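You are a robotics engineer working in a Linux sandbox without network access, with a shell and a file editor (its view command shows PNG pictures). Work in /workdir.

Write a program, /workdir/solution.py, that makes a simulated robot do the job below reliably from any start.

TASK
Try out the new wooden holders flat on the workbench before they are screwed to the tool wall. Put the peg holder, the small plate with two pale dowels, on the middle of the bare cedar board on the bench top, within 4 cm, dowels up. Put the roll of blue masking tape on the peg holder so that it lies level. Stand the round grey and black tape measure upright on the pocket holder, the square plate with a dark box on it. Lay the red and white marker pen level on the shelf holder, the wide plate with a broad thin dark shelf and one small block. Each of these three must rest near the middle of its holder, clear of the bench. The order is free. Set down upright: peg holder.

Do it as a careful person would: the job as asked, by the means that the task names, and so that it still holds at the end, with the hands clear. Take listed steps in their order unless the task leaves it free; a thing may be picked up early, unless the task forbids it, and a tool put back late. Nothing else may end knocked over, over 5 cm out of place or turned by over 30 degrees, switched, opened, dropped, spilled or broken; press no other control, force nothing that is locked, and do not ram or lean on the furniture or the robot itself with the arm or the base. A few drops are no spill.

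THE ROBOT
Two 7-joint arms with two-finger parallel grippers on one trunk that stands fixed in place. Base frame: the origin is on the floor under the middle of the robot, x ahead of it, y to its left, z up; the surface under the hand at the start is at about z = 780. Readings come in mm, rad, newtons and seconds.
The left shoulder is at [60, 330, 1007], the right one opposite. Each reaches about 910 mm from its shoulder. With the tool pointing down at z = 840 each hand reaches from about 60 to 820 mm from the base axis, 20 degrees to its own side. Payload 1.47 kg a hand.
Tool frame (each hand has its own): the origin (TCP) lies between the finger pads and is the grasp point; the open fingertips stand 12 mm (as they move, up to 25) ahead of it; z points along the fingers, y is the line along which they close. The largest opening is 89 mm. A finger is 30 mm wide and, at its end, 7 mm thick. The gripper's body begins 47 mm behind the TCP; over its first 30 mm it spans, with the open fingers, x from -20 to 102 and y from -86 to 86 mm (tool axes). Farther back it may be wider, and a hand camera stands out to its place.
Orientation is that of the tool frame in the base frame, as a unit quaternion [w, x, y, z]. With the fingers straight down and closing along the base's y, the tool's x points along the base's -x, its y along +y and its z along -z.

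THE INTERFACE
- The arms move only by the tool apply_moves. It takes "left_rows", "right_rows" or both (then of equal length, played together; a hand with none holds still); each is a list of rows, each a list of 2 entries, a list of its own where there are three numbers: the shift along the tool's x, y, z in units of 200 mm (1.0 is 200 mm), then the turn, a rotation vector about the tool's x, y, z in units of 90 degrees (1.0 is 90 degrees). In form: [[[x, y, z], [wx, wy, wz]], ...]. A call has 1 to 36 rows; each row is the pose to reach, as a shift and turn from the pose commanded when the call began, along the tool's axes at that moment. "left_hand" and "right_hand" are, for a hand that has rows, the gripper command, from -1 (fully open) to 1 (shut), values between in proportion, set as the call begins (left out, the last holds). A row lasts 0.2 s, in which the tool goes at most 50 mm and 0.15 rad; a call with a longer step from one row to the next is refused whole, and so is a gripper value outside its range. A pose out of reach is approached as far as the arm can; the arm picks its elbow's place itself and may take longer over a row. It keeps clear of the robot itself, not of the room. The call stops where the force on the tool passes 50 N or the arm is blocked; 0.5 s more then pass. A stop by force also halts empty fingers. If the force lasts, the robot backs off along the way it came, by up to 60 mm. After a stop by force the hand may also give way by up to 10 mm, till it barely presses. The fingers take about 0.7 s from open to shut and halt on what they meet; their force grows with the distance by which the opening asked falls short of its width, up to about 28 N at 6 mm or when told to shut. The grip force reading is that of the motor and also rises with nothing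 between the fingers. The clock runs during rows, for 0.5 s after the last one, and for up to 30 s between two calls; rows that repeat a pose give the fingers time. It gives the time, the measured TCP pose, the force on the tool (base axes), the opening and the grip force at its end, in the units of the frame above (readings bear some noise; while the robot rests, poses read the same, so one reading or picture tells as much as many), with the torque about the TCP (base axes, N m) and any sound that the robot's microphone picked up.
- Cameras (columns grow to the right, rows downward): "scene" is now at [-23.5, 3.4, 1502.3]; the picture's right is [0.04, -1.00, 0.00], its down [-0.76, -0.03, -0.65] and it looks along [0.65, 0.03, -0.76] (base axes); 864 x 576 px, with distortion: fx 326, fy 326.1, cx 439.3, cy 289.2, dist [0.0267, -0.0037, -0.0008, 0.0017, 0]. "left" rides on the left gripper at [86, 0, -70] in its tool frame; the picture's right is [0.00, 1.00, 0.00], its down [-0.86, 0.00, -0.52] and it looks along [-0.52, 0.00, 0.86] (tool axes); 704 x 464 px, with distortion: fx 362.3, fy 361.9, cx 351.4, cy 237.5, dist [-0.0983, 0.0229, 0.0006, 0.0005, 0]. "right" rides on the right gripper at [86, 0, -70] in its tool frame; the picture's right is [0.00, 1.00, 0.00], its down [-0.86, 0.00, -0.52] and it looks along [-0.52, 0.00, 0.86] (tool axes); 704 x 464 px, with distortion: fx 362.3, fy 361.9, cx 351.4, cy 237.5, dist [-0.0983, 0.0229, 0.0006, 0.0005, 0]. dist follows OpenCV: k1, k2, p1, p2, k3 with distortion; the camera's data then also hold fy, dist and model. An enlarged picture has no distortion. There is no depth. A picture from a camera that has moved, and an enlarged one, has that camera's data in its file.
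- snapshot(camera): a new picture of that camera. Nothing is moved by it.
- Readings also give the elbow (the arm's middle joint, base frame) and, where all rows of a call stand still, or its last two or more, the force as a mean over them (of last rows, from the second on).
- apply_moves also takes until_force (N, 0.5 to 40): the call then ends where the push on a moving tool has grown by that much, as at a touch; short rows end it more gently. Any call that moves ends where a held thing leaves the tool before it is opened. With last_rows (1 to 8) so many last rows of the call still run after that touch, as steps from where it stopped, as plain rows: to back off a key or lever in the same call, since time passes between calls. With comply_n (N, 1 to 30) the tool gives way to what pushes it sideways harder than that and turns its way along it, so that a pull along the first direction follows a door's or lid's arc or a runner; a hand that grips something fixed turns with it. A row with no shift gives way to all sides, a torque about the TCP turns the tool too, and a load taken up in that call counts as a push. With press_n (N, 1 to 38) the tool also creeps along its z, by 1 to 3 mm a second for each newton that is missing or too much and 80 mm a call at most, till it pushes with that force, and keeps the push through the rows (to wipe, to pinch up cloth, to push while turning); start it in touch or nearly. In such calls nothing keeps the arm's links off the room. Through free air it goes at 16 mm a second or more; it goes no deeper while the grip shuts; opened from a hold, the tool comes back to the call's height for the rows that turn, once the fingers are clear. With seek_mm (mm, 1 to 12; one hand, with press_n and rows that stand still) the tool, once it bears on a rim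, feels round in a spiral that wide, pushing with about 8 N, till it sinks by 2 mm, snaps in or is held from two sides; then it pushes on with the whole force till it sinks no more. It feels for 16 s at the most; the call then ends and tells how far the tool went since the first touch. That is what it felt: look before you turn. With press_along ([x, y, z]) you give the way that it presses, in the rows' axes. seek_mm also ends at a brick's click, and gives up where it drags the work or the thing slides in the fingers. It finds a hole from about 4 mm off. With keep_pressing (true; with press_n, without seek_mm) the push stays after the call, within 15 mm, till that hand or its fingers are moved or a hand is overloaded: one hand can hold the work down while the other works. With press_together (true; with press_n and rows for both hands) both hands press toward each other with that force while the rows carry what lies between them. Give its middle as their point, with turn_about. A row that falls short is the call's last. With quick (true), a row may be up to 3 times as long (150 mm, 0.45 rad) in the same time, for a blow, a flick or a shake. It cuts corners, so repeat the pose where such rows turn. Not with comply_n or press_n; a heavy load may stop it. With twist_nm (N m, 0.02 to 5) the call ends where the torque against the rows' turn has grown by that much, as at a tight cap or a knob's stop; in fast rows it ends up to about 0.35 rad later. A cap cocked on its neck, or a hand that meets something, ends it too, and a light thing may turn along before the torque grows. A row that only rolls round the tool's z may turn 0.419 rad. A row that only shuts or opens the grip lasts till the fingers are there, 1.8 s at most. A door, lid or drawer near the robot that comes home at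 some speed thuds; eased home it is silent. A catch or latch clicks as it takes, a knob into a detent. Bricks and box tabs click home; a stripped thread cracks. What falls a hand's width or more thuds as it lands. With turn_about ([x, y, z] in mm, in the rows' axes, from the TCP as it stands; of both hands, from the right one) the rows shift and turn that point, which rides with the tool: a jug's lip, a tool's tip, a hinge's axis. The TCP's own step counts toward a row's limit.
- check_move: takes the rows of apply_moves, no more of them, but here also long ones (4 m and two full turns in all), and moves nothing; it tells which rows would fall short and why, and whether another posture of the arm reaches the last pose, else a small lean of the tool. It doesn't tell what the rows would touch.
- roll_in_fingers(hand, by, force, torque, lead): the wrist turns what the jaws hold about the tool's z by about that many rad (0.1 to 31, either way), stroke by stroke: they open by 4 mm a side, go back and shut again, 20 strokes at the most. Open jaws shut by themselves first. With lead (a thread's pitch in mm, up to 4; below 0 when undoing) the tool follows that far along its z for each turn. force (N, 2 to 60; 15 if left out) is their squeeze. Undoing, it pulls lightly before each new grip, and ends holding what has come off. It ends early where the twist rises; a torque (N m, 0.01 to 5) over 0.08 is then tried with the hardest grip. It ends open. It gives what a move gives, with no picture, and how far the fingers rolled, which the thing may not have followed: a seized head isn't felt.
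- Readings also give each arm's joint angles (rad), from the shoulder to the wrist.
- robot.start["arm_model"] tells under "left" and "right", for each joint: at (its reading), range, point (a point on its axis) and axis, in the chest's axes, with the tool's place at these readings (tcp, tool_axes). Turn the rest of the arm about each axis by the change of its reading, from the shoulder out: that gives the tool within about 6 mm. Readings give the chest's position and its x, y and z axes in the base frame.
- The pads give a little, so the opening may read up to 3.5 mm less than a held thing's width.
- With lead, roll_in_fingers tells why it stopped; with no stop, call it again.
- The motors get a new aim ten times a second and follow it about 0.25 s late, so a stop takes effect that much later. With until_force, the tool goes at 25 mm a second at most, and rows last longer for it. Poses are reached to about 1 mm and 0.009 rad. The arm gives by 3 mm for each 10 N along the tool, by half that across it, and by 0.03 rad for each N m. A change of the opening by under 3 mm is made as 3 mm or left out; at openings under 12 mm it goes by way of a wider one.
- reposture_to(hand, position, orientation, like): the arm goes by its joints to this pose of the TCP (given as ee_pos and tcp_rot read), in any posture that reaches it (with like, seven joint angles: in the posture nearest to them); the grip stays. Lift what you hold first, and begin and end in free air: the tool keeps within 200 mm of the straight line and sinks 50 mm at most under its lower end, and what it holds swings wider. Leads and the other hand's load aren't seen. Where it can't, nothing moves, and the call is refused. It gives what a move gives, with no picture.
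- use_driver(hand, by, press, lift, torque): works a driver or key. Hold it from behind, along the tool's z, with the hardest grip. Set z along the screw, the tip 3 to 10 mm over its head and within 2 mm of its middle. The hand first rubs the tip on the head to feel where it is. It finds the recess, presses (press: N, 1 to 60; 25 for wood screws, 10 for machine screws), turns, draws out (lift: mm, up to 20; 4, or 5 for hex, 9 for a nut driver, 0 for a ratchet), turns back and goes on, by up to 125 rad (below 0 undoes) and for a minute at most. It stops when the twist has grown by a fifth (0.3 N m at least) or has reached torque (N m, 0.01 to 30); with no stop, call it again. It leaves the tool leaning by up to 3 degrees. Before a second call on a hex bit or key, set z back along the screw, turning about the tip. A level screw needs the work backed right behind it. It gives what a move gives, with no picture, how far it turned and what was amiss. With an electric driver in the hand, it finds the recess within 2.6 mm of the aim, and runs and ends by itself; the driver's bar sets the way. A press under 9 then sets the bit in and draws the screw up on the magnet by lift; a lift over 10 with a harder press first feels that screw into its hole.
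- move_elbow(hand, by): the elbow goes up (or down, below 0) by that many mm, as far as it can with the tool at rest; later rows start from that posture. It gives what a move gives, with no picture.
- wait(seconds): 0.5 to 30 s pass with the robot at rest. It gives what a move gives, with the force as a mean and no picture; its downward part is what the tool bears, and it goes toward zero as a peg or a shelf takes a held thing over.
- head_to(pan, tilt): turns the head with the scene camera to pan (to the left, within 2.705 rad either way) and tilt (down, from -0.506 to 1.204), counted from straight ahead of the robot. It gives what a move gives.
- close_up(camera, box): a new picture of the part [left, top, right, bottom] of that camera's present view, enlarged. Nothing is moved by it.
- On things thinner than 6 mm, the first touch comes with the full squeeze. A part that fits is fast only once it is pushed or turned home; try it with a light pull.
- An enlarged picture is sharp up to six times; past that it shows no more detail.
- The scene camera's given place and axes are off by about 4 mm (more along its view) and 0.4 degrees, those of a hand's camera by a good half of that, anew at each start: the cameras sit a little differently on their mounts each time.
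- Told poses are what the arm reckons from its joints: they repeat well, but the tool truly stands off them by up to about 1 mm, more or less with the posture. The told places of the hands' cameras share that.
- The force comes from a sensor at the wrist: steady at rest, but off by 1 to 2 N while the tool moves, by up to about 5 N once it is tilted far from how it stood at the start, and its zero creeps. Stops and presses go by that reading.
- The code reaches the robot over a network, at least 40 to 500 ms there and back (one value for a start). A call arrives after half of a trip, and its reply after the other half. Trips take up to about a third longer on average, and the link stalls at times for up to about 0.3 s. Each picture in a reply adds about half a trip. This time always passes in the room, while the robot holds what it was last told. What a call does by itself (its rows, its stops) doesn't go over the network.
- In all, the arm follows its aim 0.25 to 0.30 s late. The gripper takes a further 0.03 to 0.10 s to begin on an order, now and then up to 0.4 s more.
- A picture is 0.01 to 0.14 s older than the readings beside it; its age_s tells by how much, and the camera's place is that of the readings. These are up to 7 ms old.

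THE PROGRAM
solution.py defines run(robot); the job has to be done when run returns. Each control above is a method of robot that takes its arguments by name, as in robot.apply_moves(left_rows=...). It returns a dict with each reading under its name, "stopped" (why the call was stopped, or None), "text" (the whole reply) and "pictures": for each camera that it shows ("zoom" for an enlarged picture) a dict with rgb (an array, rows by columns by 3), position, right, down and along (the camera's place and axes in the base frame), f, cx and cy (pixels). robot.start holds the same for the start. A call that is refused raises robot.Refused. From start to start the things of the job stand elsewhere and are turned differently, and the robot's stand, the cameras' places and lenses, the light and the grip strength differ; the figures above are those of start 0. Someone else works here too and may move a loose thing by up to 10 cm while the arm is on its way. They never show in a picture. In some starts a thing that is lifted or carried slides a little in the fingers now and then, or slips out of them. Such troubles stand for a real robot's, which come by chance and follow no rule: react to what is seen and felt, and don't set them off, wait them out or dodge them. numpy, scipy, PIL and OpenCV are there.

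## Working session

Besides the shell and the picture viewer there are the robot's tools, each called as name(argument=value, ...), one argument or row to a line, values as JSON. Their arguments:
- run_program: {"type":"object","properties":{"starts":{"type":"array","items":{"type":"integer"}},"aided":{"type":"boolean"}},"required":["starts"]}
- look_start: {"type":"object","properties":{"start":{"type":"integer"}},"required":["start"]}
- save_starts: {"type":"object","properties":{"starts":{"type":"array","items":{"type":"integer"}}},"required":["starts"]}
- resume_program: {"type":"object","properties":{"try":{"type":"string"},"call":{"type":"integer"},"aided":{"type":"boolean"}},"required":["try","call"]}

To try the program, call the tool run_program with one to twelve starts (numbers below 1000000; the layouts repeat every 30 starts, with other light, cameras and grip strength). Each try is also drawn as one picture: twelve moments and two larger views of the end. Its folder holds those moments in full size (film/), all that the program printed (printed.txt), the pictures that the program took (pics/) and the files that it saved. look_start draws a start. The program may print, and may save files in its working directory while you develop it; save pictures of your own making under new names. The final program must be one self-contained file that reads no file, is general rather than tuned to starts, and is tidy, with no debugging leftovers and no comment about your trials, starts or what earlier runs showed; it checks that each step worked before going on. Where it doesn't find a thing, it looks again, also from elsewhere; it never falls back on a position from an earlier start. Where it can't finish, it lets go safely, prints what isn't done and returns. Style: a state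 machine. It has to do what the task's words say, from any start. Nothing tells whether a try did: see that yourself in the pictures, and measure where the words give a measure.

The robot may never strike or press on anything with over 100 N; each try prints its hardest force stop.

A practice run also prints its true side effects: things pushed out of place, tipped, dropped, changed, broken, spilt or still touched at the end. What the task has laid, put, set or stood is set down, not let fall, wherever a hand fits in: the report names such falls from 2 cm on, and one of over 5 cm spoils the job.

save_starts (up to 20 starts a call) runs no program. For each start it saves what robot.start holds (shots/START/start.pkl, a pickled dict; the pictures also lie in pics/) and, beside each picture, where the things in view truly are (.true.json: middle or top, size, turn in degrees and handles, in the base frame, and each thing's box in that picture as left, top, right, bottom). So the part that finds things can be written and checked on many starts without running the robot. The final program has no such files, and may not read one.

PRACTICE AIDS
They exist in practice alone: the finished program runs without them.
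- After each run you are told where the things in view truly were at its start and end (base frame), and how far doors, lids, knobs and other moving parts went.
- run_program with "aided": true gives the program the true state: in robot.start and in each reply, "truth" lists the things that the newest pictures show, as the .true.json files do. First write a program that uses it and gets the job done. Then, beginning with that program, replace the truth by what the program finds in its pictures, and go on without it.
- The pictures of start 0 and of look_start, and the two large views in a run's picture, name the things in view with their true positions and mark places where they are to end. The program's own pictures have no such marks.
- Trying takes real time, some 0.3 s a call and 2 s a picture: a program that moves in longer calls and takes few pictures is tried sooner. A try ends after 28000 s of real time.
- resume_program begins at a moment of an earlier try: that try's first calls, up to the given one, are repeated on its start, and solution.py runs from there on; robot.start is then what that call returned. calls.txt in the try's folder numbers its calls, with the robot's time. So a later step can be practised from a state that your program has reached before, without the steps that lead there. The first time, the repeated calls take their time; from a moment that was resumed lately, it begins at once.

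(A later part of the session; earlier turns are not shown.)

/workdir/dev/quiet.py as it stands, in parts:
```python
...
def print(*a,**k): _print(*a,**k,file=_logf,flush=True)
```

run_program(
  starts=[4,7,8,9,10,11,12,13,14,15,16,17],
  aided=true,
)

```text
start 4: the program ran to its end; ended at 223 s after 168 calls; force stops 0; side effects: none; picture: runs/007_start4/film.png
truly, at the start (base frame, mm): peg holder middle [339.0, 251.0, 826.0], turned 84.0 degrees; cedar offcut middle [650.0, 286.0, 788.0], turned 175.0 degrees; masking tape middle [418.0, 66.0, 792.0], turned -1.0 degrees; tape measure middle [436.0, -84.0, 813.0], turned -26.0 degrees; pocket holder middle [377.0, -217.0, 818.0], turned -100.0 degrees; marker pen middle [863.0, -30.0, 789.0], turned -89.0 degrees; shelf holder middle [497.0, 497.0, 823.0], turned 40.0 degrees; wood screw middle [346.0, 319.0, 809.0], turned 121.0 degrees; wood screw middle [332.0, 183.0, 809.0], turned 84.0 degrees; wood screw middle [509.0, 483.0, 809.0], turned 77.0 degrees; wood screw middle [454.0, 547.0, 809.0], turned 40.0 degrees; clamp screw middle [653.0, -217.0, 793.0], turned to -0.0 degrees (shut 0.0, open 360.0)
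truly, at the end (base frame, mm): peg holder middle [650.0, 286.0, 842.0], turned -5.0 degrees; cedar offcut middle [650.0, 286.0, 788.0], turned 175.0 degrees; masking tape middle [619.0, 289.0, 824.0], turned -3.0 degrees; tape measure middle [363.0, -214.0, 889.0], turned -100.0 degrees; pocket holder middle [377.0, -217.0, 818.0], turned -100.0 degrees; marker pen middle [511.0, 512.0, 805.0], turned -140.0 degrees; shelf holder middle [497.0, 497.0, 823.0], turned 40.0 degrees; wood screw middle [454.0, 547.0, 809.0], turned 40.0 degrees; pencil middle [451.0, -530.0, 784.0], turned -90.0 degrees; wood screw middle [509.0, 483.0, 809.0], turned 77.0 degrees
truly, parts that move: clamp screw turns from 0 (shut) to 360 (open) degrees: -0 at the start, -0 to -0 on the way, -0 at the end; clamp pad slides from -18 (shut) to 120 (open) mm: -0 at the start, -0 to -0 on the way, -0 at the end; direction switch slides from 5 (shut) to -5 (open) mm: 5 at the start, 5 to 5 on the way, 5 at the end; left bench drawer slides from 0 (shut) to 360 (open) mm: 0 at the start, 0 to 0 on the way, 0 at the end; right bench drawer slides from 0 (shut) to 360 (open) mm: 0 at the start, 0 to 0 on the way, 0 at the end

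start 7: the program ran to its end; ended at 174 s after 130 calls; force stops 0; side effects: none; picture: runs/007_start7/film.png
truly, at the start (base frame, mm): peg holder middle [424.0, 204.0, 826.0], turned -97.0 degrees; cedar offcut middle [645.0, -15.0, 788.0], turned -95.0 degrees; masking tape middle [468.0, 2.0, 792.0], turned -99.0 degrees; tape measure middle [404.0, -123.0, 813.0], turned 4.0 degrees; pocket holder middle [512.0, -346.0, 818.0], turned -102.0 degrees; marker pen middle [828.0, -27.0, 789.0], turned -96.0 degrees; shelf holder middle [549.0, 442.0, 823.0], turned 100.0 degrees; wood screw middle [433.0, 271.0, 809.0], turned -97.0 degrees; wood screw middle [416.0, 136.0, 809.0], turned -60.0 degrees; wood screw middle [484.0, 431.0, 809.0], turned 100.0 degrees; clamp screw middle [703.0, -269.0, 793.0], turned to -0.0 degrees (shut 0.0, open 360.0); wood screw middle [567.0, 445.0, 809.0], turned 137.0 degrees; right bench drawer middle [575.0, -253.0, 645.0], slid to 0.0 (shut 0.0, open 360.0); pencil middle [500.0, -530.0, 784.0], turned -90.0 degrees
truly, at the end (base frame, mm): peg holder middle [646.0, -14.0, 842.0], turned -95.0 degrees; cedar offcut middle [645.0, -15.0, 788.0], turned -95.0 degrees; masking tape middle [643.0, -46.0, 824.0], turned -97.0 degrees; tape measure middle [499.0, -344.0, 889.0], turned 78.0 degrees; pocket holder middle [512.0, -346.0, 818.0], turned -102.0 degrees; marker pen middle [543.0, 462.0, 805.0], turned -80.0 degrees; shelf holder middle [549.0, 442.0, 823.0], turned 100.0 degrees; wood screw middle [484.0, 431.0, 809.0], turned 100.0 degrees; pencil middle [500.0, -530.0, 784.0], turned -90.0 degrees
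truly, parts that move: clamp screw turns from 0 (shut) to 360 (open) degrees: -0 at the start, -0 to -0 on the way, -0 at the end; right bench drawer slides from 0 (shut) to 360 (open) mm: 0 at the start, 0 to 0 on the way, 0 at the end; clamp pad slides from -18 (shut) to 120 (open) mm: -0 at the start, -0 to -0 on the way, -0 at the end; left bench drawer slides from 0 (shut) to 360 (open) mm: 0 at the start, 0 to 0 on the way, 0 at the end; driver bit turns from 0 (shut) to 360 (open) degrees: 0 at the start, 0 to 0 on the way, 0 at the end; direction switch slides from 5 (shut) to -5 (open) mm: 5 at the start, 5 to 5 on the way, 5 at the end

start 8: the program ran to its end; ended at 141 s after 105 calls; force stops 0; side effects: none; picture: runs/007_start8/film.png
truly, at the start (base frame, mm): peg holder middle [370.0, 102.0, 826.0], turned 176.0 degrees; cedar offcut middle [607.0, -101.0, 788.0], turned -87.0 degrees; masking tape middle [365.0, -29.0, 792.0], turned -17.0 degrees; tape measure middle [400.0, -156.0, 813.0], turned 148.0 degrees; pocket holder middle [381.0, -352.0, 818.0], turned 32.0 degrees; marker pen middle [689.0, 101.0, 789.0], turned 165.0 degrees; shelf holder middle [490.0, 312.0, 823.0], turned -51.0 degrees; wood screw middle [302.0, 107.0, 809.0], turned -147.0 degrees; wood screw middle [438.0, 97.0, 809.0], turned 176.0 degrees; wood screw middle [476.0, 301.0, 809.0], turned -14.0 degrees
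truly, at the end (base frame, mm): peg holder middle [607.0, -101.0, 842.0], turned 93.0 degrees; cedar offcut middle [607.0, -101.0, 788.0], turned -87.0 degrees; masking tape middle [610.0, -134.0, 824.0], turned -54.0 degrees; tape measure middle [389.0, -364.0, 889.0], turned -148.0 degrees; pocket holder middle [381.0, -352.0, 818.0], turned 32.0 degrees; marker pen middle [480.0, 330.0, 805.0], turned 130.0 degrees; shelf holder middle [490.0, 312.0, 823.0], turned -51.0 degrees; pencil middle [451.0, -580.0, 784.0], turned -90.0 degrees; wood screw middle [476.0, 301.0, 809.0], turned -14.0 degrees; wood screw middle [541.0, 354.0, 809.0], turned -51.0 degrees
truly, parts that move: left bench drawer slides from 0 (shut) to 360 (open) mm: 0 at the start, 0 to 0 on the way, 0 at the end; clamp screw turns from 0 (shut) to 360 (open) degrees: -0 at the start, -0 to -0 on the way, -0 at the end; right bench drawer slides from 0 (shut) to 360 (open) mm: 0 at the start, 0 to 0 on the way, 0 at the end; clamp pad slides from -18 (shut) to 120 (open) mm: -0 at the start, -0 to -0 on the way, -0 at the end

start 9: the program ran to its end; ended at 145 s after 105 calls; force stops 0; side effects: none; picture: runs/007_start9/film.png
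truly, at the start (base frame, mm): peg holder middle [425.0, 235.0, 826.0], turned -70.0 degrees; cedar offcut middle [597.0, -33.0, 788.0], turned 102.0 degrees; masking tape middle [409.0, 50.0, 792.0], turned -90.0 degrees; tape measure middle [438.0, -119.0, 813.0], turned -1.0 degrees; pocket holder middle [478.0, -290.0, 818.0], turned -5.0 degrees; marker pen middle [800.0, 244.0, 789.0], turned -78.0 degrees; shelf holder middle [625.0, 304.0, 823.0], turned 113.0 degrees; wood screw middle [402.0, 299.0, 809.0], turned -70.0 degrees; wood screw middle [448.0, 171.0, 809.0], turned -33.0 degrees; wood screw middle [564.0, 279.0, 809.0], turned 113.0 degrees
truly, at the end (base frame, mm): peg holder middle [598.0, -34.0, 842.0], turned -78.0 degrees; cedar offcut middle [597.0, -33.0, 788.0], turned 102.0 degrees; masking tape middle [593.0, -3.0, 824.0], turned -76.0 degrees; tape measure middle [477.0, -304.0, 889.0], turned -5.0 degrees; pocket holder middle [478.0, -290.0, 818.0], turned -5.0 degrees; marker pen middle [614.0, 322.0, 805.0], turned -67.0 degrees; shelf holder middle [625.0, 304.0, 823.0], turned 113.0 degrees; pencil middle [501.0, -530.0, 784.0], turned -90.0 degrees
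truly, parts that move: left bench drawer slides from 0 (shut) to 360 (open) mm: 0 at the start, 0 to 0 on the way, 0 at the end; clamp screw turns from 0 (shut) to 360 (open) degrees: -0 at the start, -0 to -0 on the way, -0 at the end; right bench drawer slides from 0 (shut) to 360 (open) mm: 0 at the start, 0 to 0 on the way, 0 at the end; clamp pad slides from -18 (shut) to 120 (open) mm: -0 at the start, -0 to -0 on the way, -0 at the end; direction switch slides from 5 (shut) to -5 (open) mm: 5 at the start, 5 to 5 on the way, 5 at the end; driver bit turns from 0 (shut) to 360 (open) degrees: 0 at the start, 0 to 0 on the way, 0 at the end

start 10: the program ran to its end; ended at 181 s after 123 calls; force stops 0; side effects: none; picture: runs/007_start10/film.png
truly, at the start (base frame, mm): peg holder middle [325.0, 204.0, 826.0], turned 116.0 degrees; cedar offcut middle [565.0, -50.0, 788.0], turned -84.0 degrees; masking tape middle [385.0, 35.0, 792.0], turned -174.0 degrees; tape measure middle [338.0, -112.0, 813.0], turned 11.0 degrees; pocket holder middle [376.0, -324.0, 818.0], turned -28.0 degrees; marker pen middle [766.0, -41.0, 789.0], turned -16.0 degrees; shelf holder middle [587.0, 304.0, 823.0], turned 126.0 degrees; wood screw middle [355.0, 143.0, 809.0], turned 116.0 degrees; wood screw middle [296.0, 265.0, 809.0], turned 153.0 degrees; wood screw middle [534.0, 265.0, 809.0], turned 126.0 degrees; wood screw middle [602.0, 315.0, 809.0], turned 163.0 degrees; left bench drawer middle [475.0, 222.0, 645.0], slid to 0.0 (shut 0.0, open 360.0)
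truly, at the end (base frame, mm): peg holder middle [564.0, -51.0, 842.0], turned 98.0 degrees; cedar offcut middle [565.0, -50.0, 788.0], turned -84.0 degrees; masking tape middle [560.0, -20.0, 824.0], turned -174.0 degrees; tape measure middle [370.0, -337.0, 889.0], turned -28.0 degrees; pocket holder middle [376.0, -324.0, 818.0], turned -28.0 degrees; marker pen middle [573.0, 320.0, 805.0], turned -54.0 degrees; shelf holder middle [587.0, 304.0, 823.0], turned 126.0 degrees; pencil middle [400.0, -580.0, 784.0], turned -90.0 degrees
truly, parts that move: left bench drawer slides from 0 (shut) to 360 (open) mm: 0 at the start, 0 to 0 on the way, 0 at the end; clamp screw turns from 0 (shut) to 360 (open) degrees: -0 at the start, -0 to -0 on the way, -0 at the end; right bench drawer slides from 0 (shut) to 360 (open) mm: 0 at the start, 0 to 0 on the way, 0 at the end; clamp pad slides from -18 (shut) to 120 (open) mm: -0 at the start, -0 to -0 on the way, -0 at the end; direction switch slides from 5 (shut) to -5 (open) mm: 5 at the start, 5 to 5 on the way, 5 at the end

start 11: the program ran to its end; ended at 162 s after 123 calls; force stops 0; side effects: none; picture: runs/007_start11/film.png
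truly, at the start (base frame, mm): peg holder middle [329.0, 183.0, 826.0], turned -96.0 degrees; cedar offcut middle [534.0, -82.0, 788.0], turned 93.0 degrees; masking tape middle [332.0, -29.0, 792.0], turned -63.0 degrees; tape measure middle [373.0, -198.0, 813.0], turned -144.0 degrees; pocket holder middle [450.0, -376.0, 818.0], turned -114.0 degrees; marker pen middle [653.0, 156.0, 789.0], turned -64.0 degrees; shelf holder middle [484.0, 313.0, 823.0], turned -81.0 degrees; wood screw middle [322.0, 115.0, 809.0], turned -59.0 degrees; wood screw middle [336.0, 251.0, 809.0], turned -96.0 degrees; wood screw middle [466.0, 310.0, 809.0], turned -44.0 degrees; left bench drawer middle [475.0, 222.0, 645.0], slid to 0.0 (shut 0.0, open 360.0); clamp screw middle [575.0, -296.0, 793.0], turned to 0.0 degrees (shut 0.0, open 360.0); wood screw middle [601.0, 486.0, 809.0], turned -47.0 degrees
truly, at the end (base frame, mm): peg holder middle [535.0, -83.0, 842.0], turned -87.0 degrees; cedar offcut middle [534.0, -82.0, 788.0], turned 93.0 degrees; masking tape middle [536.0, -115.0, 824.0], turned -58.0 degrees; tape measure middle [438.0, -370.0, 889.0], turned -114.0 degrees; pocket holder middle [450.0, -376.0, 818.0], turned -114.0 degrees; marker pen middle [483.0, 335.0, 805.0], turned -81.0 degrees; shelf holder middle [484.0, 313.0, 823.0], turned -81.0 degrees; pencil middle [401.0, -580.0, 784.0], turned -90.0 degrees; wood screw middle [466.0, 310.0, 809.0], turned -44.0 degrees; wood screw middle [601.0, 486.0, 809.0], turned -47.0 degrees
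truly, parts that move: left bench drawer slides from 0 (shut) to 360 (open) mm: 0 at the start, 0 to 0 on the way, 0 at the end; clamp screw turns from 0 (shut) to 360 (open) degrees: 0 at the start, 0 to 0 on the way, 0 at the end; right bench drawer slides from 0 (shut) to 360 (open) mm: 0 at the start, 0 to 0 on the way, 0 at the end; clamp pad slides from -18 (shut) to 120 (open) mm: 0 at the start, 0 to 0 on the way, 0 at the end; direction switch slides from 5 (shut) to -5 (open) mm: 5 at the start, 5 to 5 on the way, 5 at the end; driver bit turns from 0 (shut) to 360 (open) degrees: 0 at the start, 0 to 0 on the way, 0 at the end

start 12: the program ran to its end; ended at 223 s after 130 calls; force stops 0; side effects: none; picture: runs/007_start12/film.png
truly, at the start (base frame, mm): peg holder middle [421.0, 242.0, 826.0], turned -105.0 degrees; cedar offcut middle [579.0, -20.0, 788.0], turned -90.0 degrees; masking tape middle [440.0, 57.0, 792.0], turned 90.0 degrees; tape measure middle [417.0, -114.0, 813.0], turned -128.0 degrees; pocket holder middle [342.0, -305.0, 818.0], turned -153.0 degrees; marker pen middle [770.0, -168.0, 789.0], turned -168.0 degrees; shelf holder middle [685.0, 285.0, 823.0], turned -111.0 degrees; wood screw middle [403.0, 176.0, 809.0], turned -68.0 degrees; wood screw middle [439.0, 308.0, 809.0], turned -105.0 degrees; wood screw middle [668.0, 291.0, 809.0], turned -74.0 degrees
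truly, at the end (base frame, mm): peg holder middle [579.0, -20.0, 842.0], turned -90.0 degrees; cedar offcut middle [579.0, -20.0, 788.0], turned -90.0 degrees; masking tape middle [581.0, 12.0, 824.0], turned 93.0 degrees; tape measure middle [336.0, -293.0, 889.0], turned -153.0 degrees; pocket holder middle [342.0, -305.0, 818.0], turned -154.0 degrees; marker pen middle [680.0, 265.0, 805.0], turned -110.0 degrees; shelf holder middle [685.0, 285.0, 823.0], turned -111.0 degrees; pencil middle [401.0, -580.0, 784.0], turned -90.0 degrees
truly, parts that move: clamp pad slides from -18 (shut) to 120 (open) mm: -0 at the start, -0 to -0 on the way, -0 at the end; clamp screw turns from 0 (shut) to 360 (open) degrees: -0 at the start, -0 to -0 on the way, -0 at the end; direction switch slides from 5 (shut) to -5 (open) mm: 5 at the start, 5 to 5 on the way, 5 at the end; left bench drawer slides from 0 (shut) to 360 (open) mm: 0 at the start, 0 to 0 on the way, 0 at the end; right bench drawer slides from 0 (shut) to 360 (open) mm: 0 at the start, 0 to 0 on the way, 0 at the end

start 13: the program ran to its end; ended at 197 s after 133 calls; force stops 0; side effects: none; picture: runs/007_start13/film.png
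truly, at the start (base frame, mm): peg holder middle [440.0, 172.0, 826.0], turned -146.0 degrees; cedar offcut middle [640.0, -25.0, 788.0], turned -90.0 degrees; masking tape middle [422.0, 20.0, 792.0], turned 2.0 degrees; tape measure middle [465.0, -147.0, 813.0], turned -122.0 degrees; pocket holder middle [459.0, -287.0, 818.0], turned -93.0 degrees; marker pen middle [822.0, -71.0, 789.0], turned -149.0 degrees; shelf holder middle [526.0, 384.0, 823.0], turned 109.0 degrees; wood screw middle [384.0, 134.0, 809.0], turned -109.0 degrees; wood screw middle [496.0, 210.0, 809.0], turned -146.0 degrees; wood screw middle [464.0, 363.0, 809.0], turned 109.0 degrees; wood screw middle [543.0, 390.0, 809.0], turned 146.0 degrees
truly, at the end (base frame, mm): peg holder middle [658.0, -23.0, 842.0], turned -102.0 degrees; cedar offcut middle [640.0, -25.0, 788.0], turned -90.0 degrees; masking tape middle [667.0, 10.0, 824.0], turned -12.0 degrees; tape measure middle [445.0, -286.0, 889.0], turned -93.0 degrees; pocket holder middle [459.0, -287.0, 818.0], turned -93.0 degrees; marker pen middle [517.0, 403.0, 805.0], turned -71.0 degrees; shelf holder middle [526.0, 384.0, 823.0], turned 109.0 degrees; wood screw middle [464.0, 363.0, 809.0], turned 109.0 degrees; pencil middle [500.0, -530.0, 784.0], turned -90.0 degrees
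truly, parts that move: clamp screw turns from 0 (shut) to 360 (open) degrees: -0 at the start, -0 to -0 on the way, -0 at the end; clamp pad slides from -18 (shut) to 120 (open) mm: -0 at the start, -0 to -0 on the way, -0 at the end; left bench drawer slides from 0 (shut) to 360 (open) mm: 0 at the start, 0 to 0 on the way, 0 at the end; right bench drawer slides from 0 (shut) to 360 (open) mm: 0 at the start, 0 to 0 on the way, 0 at the end

start 14: the program ran to its end; ended at 188 s after 146 calls; force stops 0; side effects: tape measure tipped; spare pocket holder was pushed out of place; tape measure was dropped, not set down; tape measure was let fall 7 cm into its place; picture: runs/007_start14/film.png
truly, at the start (base frame, mm): peg holder middle [373.0, 261.0, 826.0], turned 5.0 degrees; cedar offcut middle [635.0, 48.0, 788.0], turned 106.0 degrees; masking tape middle [363.0, 63.0, 792.0], turned -22.0 degrees; tape measure middle [386.0, -67.0, 813.0], turned -64.0 degrees; pocket holder middle [415.0, -250.0, 818.0], turned 39.0 degrees; marker pen middle [822.0, 145.0, 789.0], turned -138.0 degrees; shelf holder middle [481.0, 384.0, 823.0], turned -89.0 degrees; wood screw middle [463.0, 383.0, 809.0], turned -52.0 degrees
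truly, at the end (base frame, mm): peg holder middle [635.0, 48.0, 842.0], turned -74.0 degrees; cedar offcut middle [635.0, 48.0, 788.0], turned 106.0 degrees; masking tape middle [627.0, 79.0, 824.0], turned -12.0 degrees; tape measure middle [388.0, -227.0, 796.0], turned -142.0 degrees; pocket holder middle [453.0, -308.0, 818.0], turned 39.0 degrees; marker pen middle [485.0, 364.0, 804.0], turned -89.0 degrees; shelf holder middle [481.0, 384.0, 823.0], turned -89.0 degrees; pencil middle [450.0, -530.0, 784.0], turned -90.0 degrees; wood screw middle [463.0, 383.0, 809.0], turned -52.0 degrees
truly, parts that move: left bench drawer slides from 0 (shut) to 360 (open) mm: 0 at the start, 0 to 0 on the way, 0 at the end; clamp screw turns from 0 (shut) to 360 (open) degrees: -0 at the start, -0 to -0 on the way, -0 at the end; right bench drawer slides from 0 (shut) to 360 (open) mm: 0 at the start, 0 to 0 on the way, 0 at the end; clamp pad slides from -18 (shut) to 120 (open) mm: -0 at the start, -0 to -0 on the way, -0 at the end; direction switch slides from 5 (shut) to -5 (open) mm: 5 at the start, 5 to 5 on the way, 5 at the end

start 15: the program ran to its end; ended at 189 s after 130 calls; force stops 0; side effects: none; picture: runs/007_start15/film.png
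truly, at the start (base frame, mm): peg holder middle [379.0, 106.0, 826.0], turned 156.0 degrees; cedar offcut middle [617.0, -70.0, 788.0], turned -90.0 degrees; masking tape middle [399.0, -54.0, 792.0], turned 158.0 degrees; tape measure middle [338.0, -187.0, 813.0], turned -96.0 degrees; pocket holder middle [415.0, -437.0, 818.0], turned -153.0 degrees; marker pen middle [766.0, -168.0, 789.0], turned -43.0 degrees; shelf holder middle [527.0, 381.0, 823.0], turned 23.0 degrees; wood screw middle [441.0, 78.0, 809.0], turned 156.0 degrees; wood screw middle [317.0, 134.0, 809.0], turned -167.0 degrees; wood screw middle [534.0, 364.0, 809.0], turned 60.0 degrees; wood screw middle [501.0, 442.0, 809.0], turned 23.0 degrees; left bench drawer middle [525.0, 172.0, 645.0], slid to 0.0 (shut 0.0, open 360.0)
truly, at the end (base frame, mm): peg holder middle [617.0, -70.0, 842.0], turned 89.0 degrees; cedar offcut middle [617.0, -70.0, 788.0], turned -90.0 degrees; masking tape middle [616.0, -101.0, 824.0], turned 152.0 degrees; tape measure middle [409.0, -424.0, 889.0], turned -153.0 degrees; pocket holder middle [415.0, -437.0, 818.0], turned -153.0 degrees; marker pen middle [507.0, 375.0, 805.0], turned 23.0 degrees; shelf holder middle [527.0, 381.0, 823.0], turned 23.0 degrees; wood screw middle [501.0, 442.0, 809.0], turned 23.0 degrees; pencil middle [450.0, -630.0, 784.0], turned -90.0 degrees; wood screw middle [534.0, 364.0, 809.0], turned 60.0 degrees
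truly, parts that move: left bench drawer slides from 0 (shut) to 360 (open) mm: 0 at the start, 0 to 0 on the way, 0 at the end; clamp screw turns from 0 (shut) to 360 (open) degrees: -0 at the start, -0 to -0 on the way, -0 at the end; clamp pad slides from -18 (shut) to 120 (open) mm: -0 at the start, -0 to -0 on the way, -0 at the end; right bench drawer slides from 0 (shut) to 360 (open) mm: 0 at the start, 0 to 0 on the way, 0 at the end; driver bit turns from 0 (shut) to 360 (open) degrees: 0 at the start, 0 to 0 on the way, 0 at the end; direction switch slides from 5 (shut) to -5 (open) mm: 5 at the start, 5 to 5 on the way, 5 at the end

start 16: the program ran to its end; ended at 158 s after 123 calls; force stops 0; side effects: none; picture: runs/007_start16/film.png
truly, at the start (base frame, mm): peg holder middle [366.0, 250.0, 826.0], turned -90.0 degrees; cedar offcut middle [556.0, 30.0, 788.0], turned -90.0 degrees; masking tape middle [401.0, 76.0, 792.0], turned -69.0 degrees; tape measure middle [389.0, -88.0, 813.0], turned -176.0 degrees; pocket holder middle [409.0, -318.0, 818.0], turned -99.0 degrees; marker pen middle [750.0, 171.0, 789.0], turned -78.0 degrees; shelf holder middle [414.0, 475.0, 823.0], turned -174.0 degrees; wood screw middle [421.0, 409.0, 809.0], turned -174.0 degrees; wood screw middle [366.0, 318.0, 809.0], turned -90.0 degrees; wood screw middle [412.0, 493.0, 809.0], turned -137.0 degrees; wood screw middle [366.0, 182.0, 809.0], turned -53.0 degrees; clamp screw middle [619.0, -247.0, 793.0], turned to -0.0 degrees (shut 0.0, open 360.0); wood screw middle [645.0, 535.0, 809.0], turned -47.0 degrees
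truly, at the end (base frame, mm): peg holder middle [556.0, 29.0, 842.0], turned -90.0 degrees; cedar offcut middle [556.0, 30.0, 788.0], turned -90.0 degrees; masking tape middle [558.0, 62.0, 824.0], turned -58.0 degrees; tape measure middle [396.0, -316.0, 889.0], turned -99.0 degrees; pocket holder middle [409.0, -318.0, 818.0], turned -99.0 degrees; marker pen middle [394.0, 470.0, 805.0], turned 6.0 degrees; shelf holder middle [414.0, 475.0, 823.0], turned -174.0 degrees; wood screw middle [412.0, 493.0, 809.0], turned -137.0 degrees; wood screw middle [421.0, 409.0, 809.0], turned -174.0 degrees; pencil middle [450.0, -530.0, 784.0], turned -90.0 degrees
truly, parts that move: clamp screw turns from 0 (shut) to 360 (open) degrees: -0 at the start, -0 to -0 on the way, -0 at the end; left bench drawer slides from 0 (shut) to 360 (open) mm: 0 at the start, 0 to 0 on the way, 0 at the end; right bench drawer slides from 0 (shut) to 360 (open) mm: 0 at the start, 0 to 0 on the way, 0 at the end; clamp pad slides from -18 (shut) to 120 (open) mm: -0 at the start, -0 to -0 on the way, -0 at the end

start 17: the program ran to its end; ended at 154 s after 105 calls; force stops 0; side effects: none; picture: runs/007_start17/film.png
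truly, at the start (base frame, mm): peg holder middle [310.0, 200.0, 826.0], turned -90.0 degrees; cedar offcut middle [497.0, -60.0, 788.0], turned -88.0 degrees; masking tape middle [322.0, 6.0, 792.0], turned 123.0 degrees; tape measure middle [353.0, -145.0, 813.0], turned -121.0 degrees; pocket holder middle [417.0, -344.0, 818.0], turned 21.0 degrees; marker pen middle [681.0, 227.0, 789.0], turned -88.0 degrees; shelf holder middle [325.0, 401.0, 823.0], turned -87.0 degrees; wood screw middle [310.0, 132.0, 809.0], turned -53.0 degrees; wood screw middle [310.0, 268.0, 809.0], turned -90.0 degrees; wood screw middle [307.0, 400.0, 809.0], turned -50.0 degrees; wood screw middle [391.0, 404.0, 809.0], turned -87.0 degrees; clamp screw middle [563.0, -296.0, 793.0], turned to 0.3 degrees (shut 0.0, open 360.0)
truly, at the end (base frame, mm): peg holder middle [497.0, -60.0, 842.0], turned -87.0 degrees; cedar offcut middle [497.0, -60.0, 788.0], turned -88.0 degrees; masking tape middle [496.0, -27.0, 824.0], turned 125.0 degrees; tape measure middle [423.0, -357.0, 889.0], turned -159.0 degrees; pocket holder middle [417.0, -344.0, 818.0], turned 21.0 degrees; marker pen middle [328.0, 423.0, 805.0], turned -87.0 degrees; shelf holder middle [325.0, 401.0, 823.0], turned -87.0 degrees; wood screw middle [307.0, 400.0, 809.0], turned -50.0 degrees; pencil middle [401.0, -580.0, 784.0], turned -90.0 degrees; wood screw middle [589.0, 486.0, 809.0], turned -47.0 degrees
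truly, parts that move: clamp screw turns from 0 (shut) to 360 (open) degrees: 0.3 at the start, 0.3 to 0.3 on the way, 0.3 at the end; left bench drawer slides from 0 (shut) to 360 (open) mm: 0 at the start, 0 to 0 on the way, 0 at the end; right bench drawer slides from 0 (shut) to 360 (open) mm: 0 at the start, 0 to 0 on the way, 0 at the end; clamp pad slides from -18 (shut) to 120 (open) mm: 0 at the start, 0 to 0 on the way, 0 at the end; direction switch slides from 5 (shut) to -5 (open) mm: 5 at the start, 5 to 5 on the way, 5 at the end
```

```bash
cd /workdir; for s in 4 7 8 9 10 11 12 13 14 15 16 17; do echo "=== $s"; grep -E "MOVED|LOST|left the|staging|moved|text:|REFUSED|no plan|^\{|FINAL marker" runs/007_start$s/log.txt | cut -c1-190;  grep INHAND runs/007_start$s/log.txt | tr -d '\n' | sed 's/INHAND//g'; echo; done
```

```text
=== 4
marker pen right cost 12.804059804261662 staging skew -42 lean 42.61561478978953
   [16] stopped: apply_moves stopped in row 1 (right hand): the held thing left the tool; the commanded pose is now the measured one
LOST
{'name': 'marker pen', 'centre': [869.0, -26.0, 789.0], 'size': [135.0, 20.0, 18.0], 'yaw': -104.0, 'tilt': 0, 'foot_top_z': [780.0, 798.0]}
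marker pen right cost 10.306766738714117 staging skew -15 lean 42.61561478978953
   [134] stopped: apply_moves stopped in row 6 (left hand): the held thing left the tool; the commanded pose is now the measured one
   [134] text: heard: thud
LOST
{'name': 'masking tape', 'centre': [484.0, 129.0, 792.0], 'size': [112.0, 112.0, 25.0], 'yaw': 2.0, 'tilt': 0, 'foot_top_z': [780.0, 805.0]}
FINAL marker pen [20.4  2.5 25. ] 0
    [-0.9  0.1 -1. ] tilt 3    [ 0.6 -0.8 -2.1] tilt 3    [ 0.4 -0.4 -0.5] tilt 1    [-0.1  0.2 -0.9] tilt 0    [-0.4 -1.5 -0.3] tilt 3
=== 7
marker pen right cost 8.881123467821268 staging skew -15 lean 42.61561478978953
FINAL marker pen [20.7  2.4 25. ] 0
    [ 0.5 -3.5 -0.3] tilt 2    [ 0.4 -1.5  0.7] tilt 0    [ 0.1  0.8 -0.4] tilt 0    [ 0.1 -0.3  0.5] tilt 0    [ 1.1 -1.9 -0.2] tilt 1
=== 8
FINAL marker pen [-20.3   3.6  25. ] 0
    [-1.2 -0.2  0.6] tilt 0    [ 0.5 -0.2 -0. ] tilt 1    [ 0.3 -0.3 -0.7] tilt 0    [ 0.9  1.  -0.3] tilt 7
=== 9
FINAL marker pen [20.9  3.1 25. ] 0
    [0.1 0.2 0.3] tilt 0    [-0.   0.5 -0.4] tilt 1    [-0.6 -0.4 -0.6] tilt 0    [-1.1 -2.4 -0.4] tilt 0
=== 10
   [41] stopped: apply_moves stopped in row 7 (right hand): the held thing left the tool; the commanded pose is now the measured one
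LOST
{'name': 'tape measure', 'centre': [339.0, -111.0, 813.0], 'size': [72.0, 32.0, 67.0], 'yaw': 11.0, 'tilt': 1, 'foot_top_z': [780.0, 847.0]}
FINAL marker pen [21.2  1.9 25. ] 0
    [ 0.6 -0.9 -1.3] tilt 0    [-1.5  0.6 -0.1] tilt 0    [  0.1   2.1 -10.6] tilt 3    [-0.9 -0.9 -0.3] tilt 1
=== 11
   [16] stopped: apply_moves stopped in row 5 (left hand): the held thing left the tool; the commanded pose is now the measured one
LOST
{'name': 'marker pen', 'centre': [649.0, 158.0, 789.0], 'size': [135.0, 20.0, 18.0], 'yaw': -64.0, 'tilt': 0, 'foot_top_z': [780.0, 798.0]}
FINAL marker pen [-21.9   2.5  25. ] 0
    [ 1.9 -1.7 -0.5] tilt 1    [ 0.  -0.9  0. ] tilt 1    [-0.3 -0.5 -2.2] tilt 0    [-0.9 -1.6 -1.7] tilt 3
=== 12
marker pen right cost 3.208515015103295 staging skew 0 lean 14.999999999999972
FINAL marker pen [20.5  2.5 25. ] 0
    [ 0.8 -0.3 -1.6] tilt 1    [ 1.6 -0.6  1. ] tilt 0    [ 0.1 -0.5  0.1] tilt 1    [-0.2 -0.9 -1.4] tilt 0    [ 3.9  2.4 -0.2] tilt 1
=== 13
marker pen right cost 3.1778967986430056 staging skew 0 lean 30.0
   [116] MOVED masking tape:hold peg holder [640.0, -25.0, 842.0] -92.0 -> [658.0, -23.0, 842.0] -102.0 0
holder moved
FINAL marker pen [20.9  2.3 25. ] 0
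    [ 0.9 -1.4 -0.1] tilt 0    [ 1.5 -0.1 -1.5] tilt 3    [-0.2 -0.1  0.4] tilt 1    [ 0.6  1.5 -5. ] tilt 1    [ -3.9  -3.3 -15.1] tilt 14
=== 14
   [16] stopped: apply_moves stopped in row 6 (left hand): the held thing left the tool; the commanded pose is now the measured one
LOST
{'name': 'marker pen', 'centre': [817.0, 130.0, 790.0], 'size': [135.0, 20.0, 18.0], 'yaw': -137.0, 'tilt': 54, 'foot_top_z': [776.0, 804.0]}
   [36] stopped: apply_moves stopped in row 5 (left hand): the held thing left the tool; the commanded pose is now the measured one
   [36] text: heard: thud
LOST
{'name': 'marker pen', 'centre': [760.0, 178.0, 788.0], 'size': [135.0, 20.0, 18.0], 'yaw': -124.0, 'tilt': 162, 'foot_top_z': [776.0, 801.0]}
   [81] MOVED tape measure:hold pocket holder [415.0, -250.0, 818.0] 39.0 -> [432.0, -280.0, 818.0] 39.0 0
holder moved
   [84] MOVED tape measure:hold pocket holder [432.0, -280.0, 818.0] 39.0 -> [453.0, -308.0, 818.0] 38.0 0
FINAL marker pen [20.1  3.7 24. ] 145
    [ 0.1  0.6 -1.1] tilt 152    [ -0.7   0.  -30.5] tilt 0    [-0.3 -0.9 -1.2] tilt 0    [-2.5 -0.2  0.4] tilt 0
=== 15
marker pen right cost 1.6355281501254837 staging skew 0 lean 14.999999999999972
FINAL marker pen [-20.8   2.3  25. ] 0
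    [-0.5 -1.5  0.3] tilt 1    [ 0.6 -0.4 -0.7] tilt 0    [-0.1  0.2  0.1] tilt 1    [ 0.6  1.3 -0.4] tilt 0    [-3.   0.7 -0.5] tilt 0
=== 16
   [41] stopped: apply_moves stopped in row 7 (right hand): the held thing left the tool; the commanded pose is now the measured one
LOST
{'name': 'tape measure', 'centre': [388.0, -87.0, 813.0], 'size': [72.0, 32.0, 67.0], 'yaw': -179.0, 'tilt': 1, 'foot_top_z': [780.0, 847.0]}
FINAL marker pen [20.4  2.9 25. ] 0
    [ 0.8 -1.  -5.6] tilt 6    [ 0.3 -0.5  0.7] tilt 0    [ 0.2  0.  -0.2] tilt 0    [-1.8 -1.9 -0.2] tilt 0
=== 17
FINAL marker pen [-21.8   4.1  25. ] 0
    [ 1.6 -1.4  0.8] tilt 0    [-0.2  0.  -0. ] tilt 0    [-0.7  0.2 -0.9] tilt 1    [ 1.3  1.  -0.5] tilt 1
```

```bash
cd /workdir; cat > dev/inhand.py <<'E'
import sys,re,glob
for d in sys.argv[1:]:
    L=open(d+'/log.txt').read().split('\n'); seq=[]; name=''
    def flush():
        import numpy as np
        if len(seq)>1:
            P=np.array([p for _,p,*_ in seq]); 
            if np.abs(P-P[0]).max()>3.5 or any(g<5 for *_,g in seq):
                print(d[5:],name,' | '.join('%s z%.0f %s t%s g%.0f'%(w,z,np.round(p-P[0]).astype(int).tolist(),t,g) for w,p,z,t,g in seq))
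    for l in L:
        m=re.match(r'(\w+ \w+) (left|right) cost',l)
        if m: flush(); seq=[]; name=m.group(1)
        m=re.match(r'  \[\d+\] (shut|lifted|over|low|slid|down) t=\d+ tcp \[(.*?)\] gap ([\d.]+).*array\(\[(.*?)\]\), \[.*?\], [-\d.]+, (\d+)',l)
        if m:
            import numpy as np
            seq.append((m.group(1),np.array([float(x) for x in m.group(4).split(',')]),float(m.group(2).split()[2]),m.group(5),float(m.group(3))))
    flush()
E
python3 dev/inhand.py runs/006_* runs/007_*
```

```text
006_start4 marker pen shut z821 [0, 0, 0] t18 g0 | lifted z854 [-26, 1, 21] t18 g0 | over z855 [118, 302, 152] t18 g0
006_start4 marker pen shut z826 [0, 0, 0] t7 g0 | lifted z848 [-17, 7, 15] t18 g0 | over z855 [124, 296, 153] t18 g0
006_start4 masking tape shut z814 [0, 0, 0] t0 g21 | lifted z880 [19, -2, 63] t0 g0
007_start10 tape measure shut z821 [0, 0, 0] t1 g32 | lifted z923 [0, -1, 102] t1 g0
007_start10 peg holder shut z858 [0, 0, 0] t0 g12 | lifted z904 [-1, 0, 4] t2 g12 | over z905 [-2, 0, 8] t3 g12 | low z896 [-2, 0, 8] t3 g12 | down z884 [-2, 0, 8] t3 g12
007_start11 marker pen shut z808 [0, 0, 0] t0 g17 | lifted z863 [12, 0, 53] t0 g0
007_start13 masking tape shut z814 [0, 0, 0] t0 g21 | lifted z944 [3, -3, 16] t14 g22 | over z945 [2, -4, 16] t14 g22 | low z874 [1, -3, 16] t14 g22 | slid z865 [1, -1, 12] t8 g21 | down z855 [1, 1, 8] t2 g21
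007_start14 marker pen shut z811 [0, 0, 0] t0 g20 | lifted z886 [24, 3, 72] t54 g0
007_start14 marker pen shut z812 [0, 0, 0] t54 g18 | lifted z919 [1, -1, 0] t54 g18 | over z918 [-16, 27, 111] t162 g0
007_start14 tape measure shut z821 [0, 0, 0] t0 g32 | lifted z923 [0, 0, 31] t0 g32 | over z923 [-1, 0, 31] t0 g32 | low z941 [0, 0, 31] t1 g32 | down z920 [0, 0, 31] t1 g32
007_start16 marker pen shut z809 [0, 0, 0] t0 g17 | lifted z916 [0, 0, 0] t0 g17 | over z917 [1, 0, 5] t6 g17 | low z842 [1, 0, 5] t5 g17 | down z825 [1, 0, 0] t0 g17
007_start16 tape measure shut z822 [0, 0, 0] t1 g32 | lifted z913 [0, -2, 92] t1 g0
007_start4 marker pen shut z825 [0, 0, 0] t2 g0 | lifted z831 [-6, -1, 2] t0 g0
007_start4 masking tape shut z815 [0, 0, 0] t0 g21 | lifted z944 [0, 0, 0] t0 g21 | over z945 [69, -22, 115] t0 g0
```

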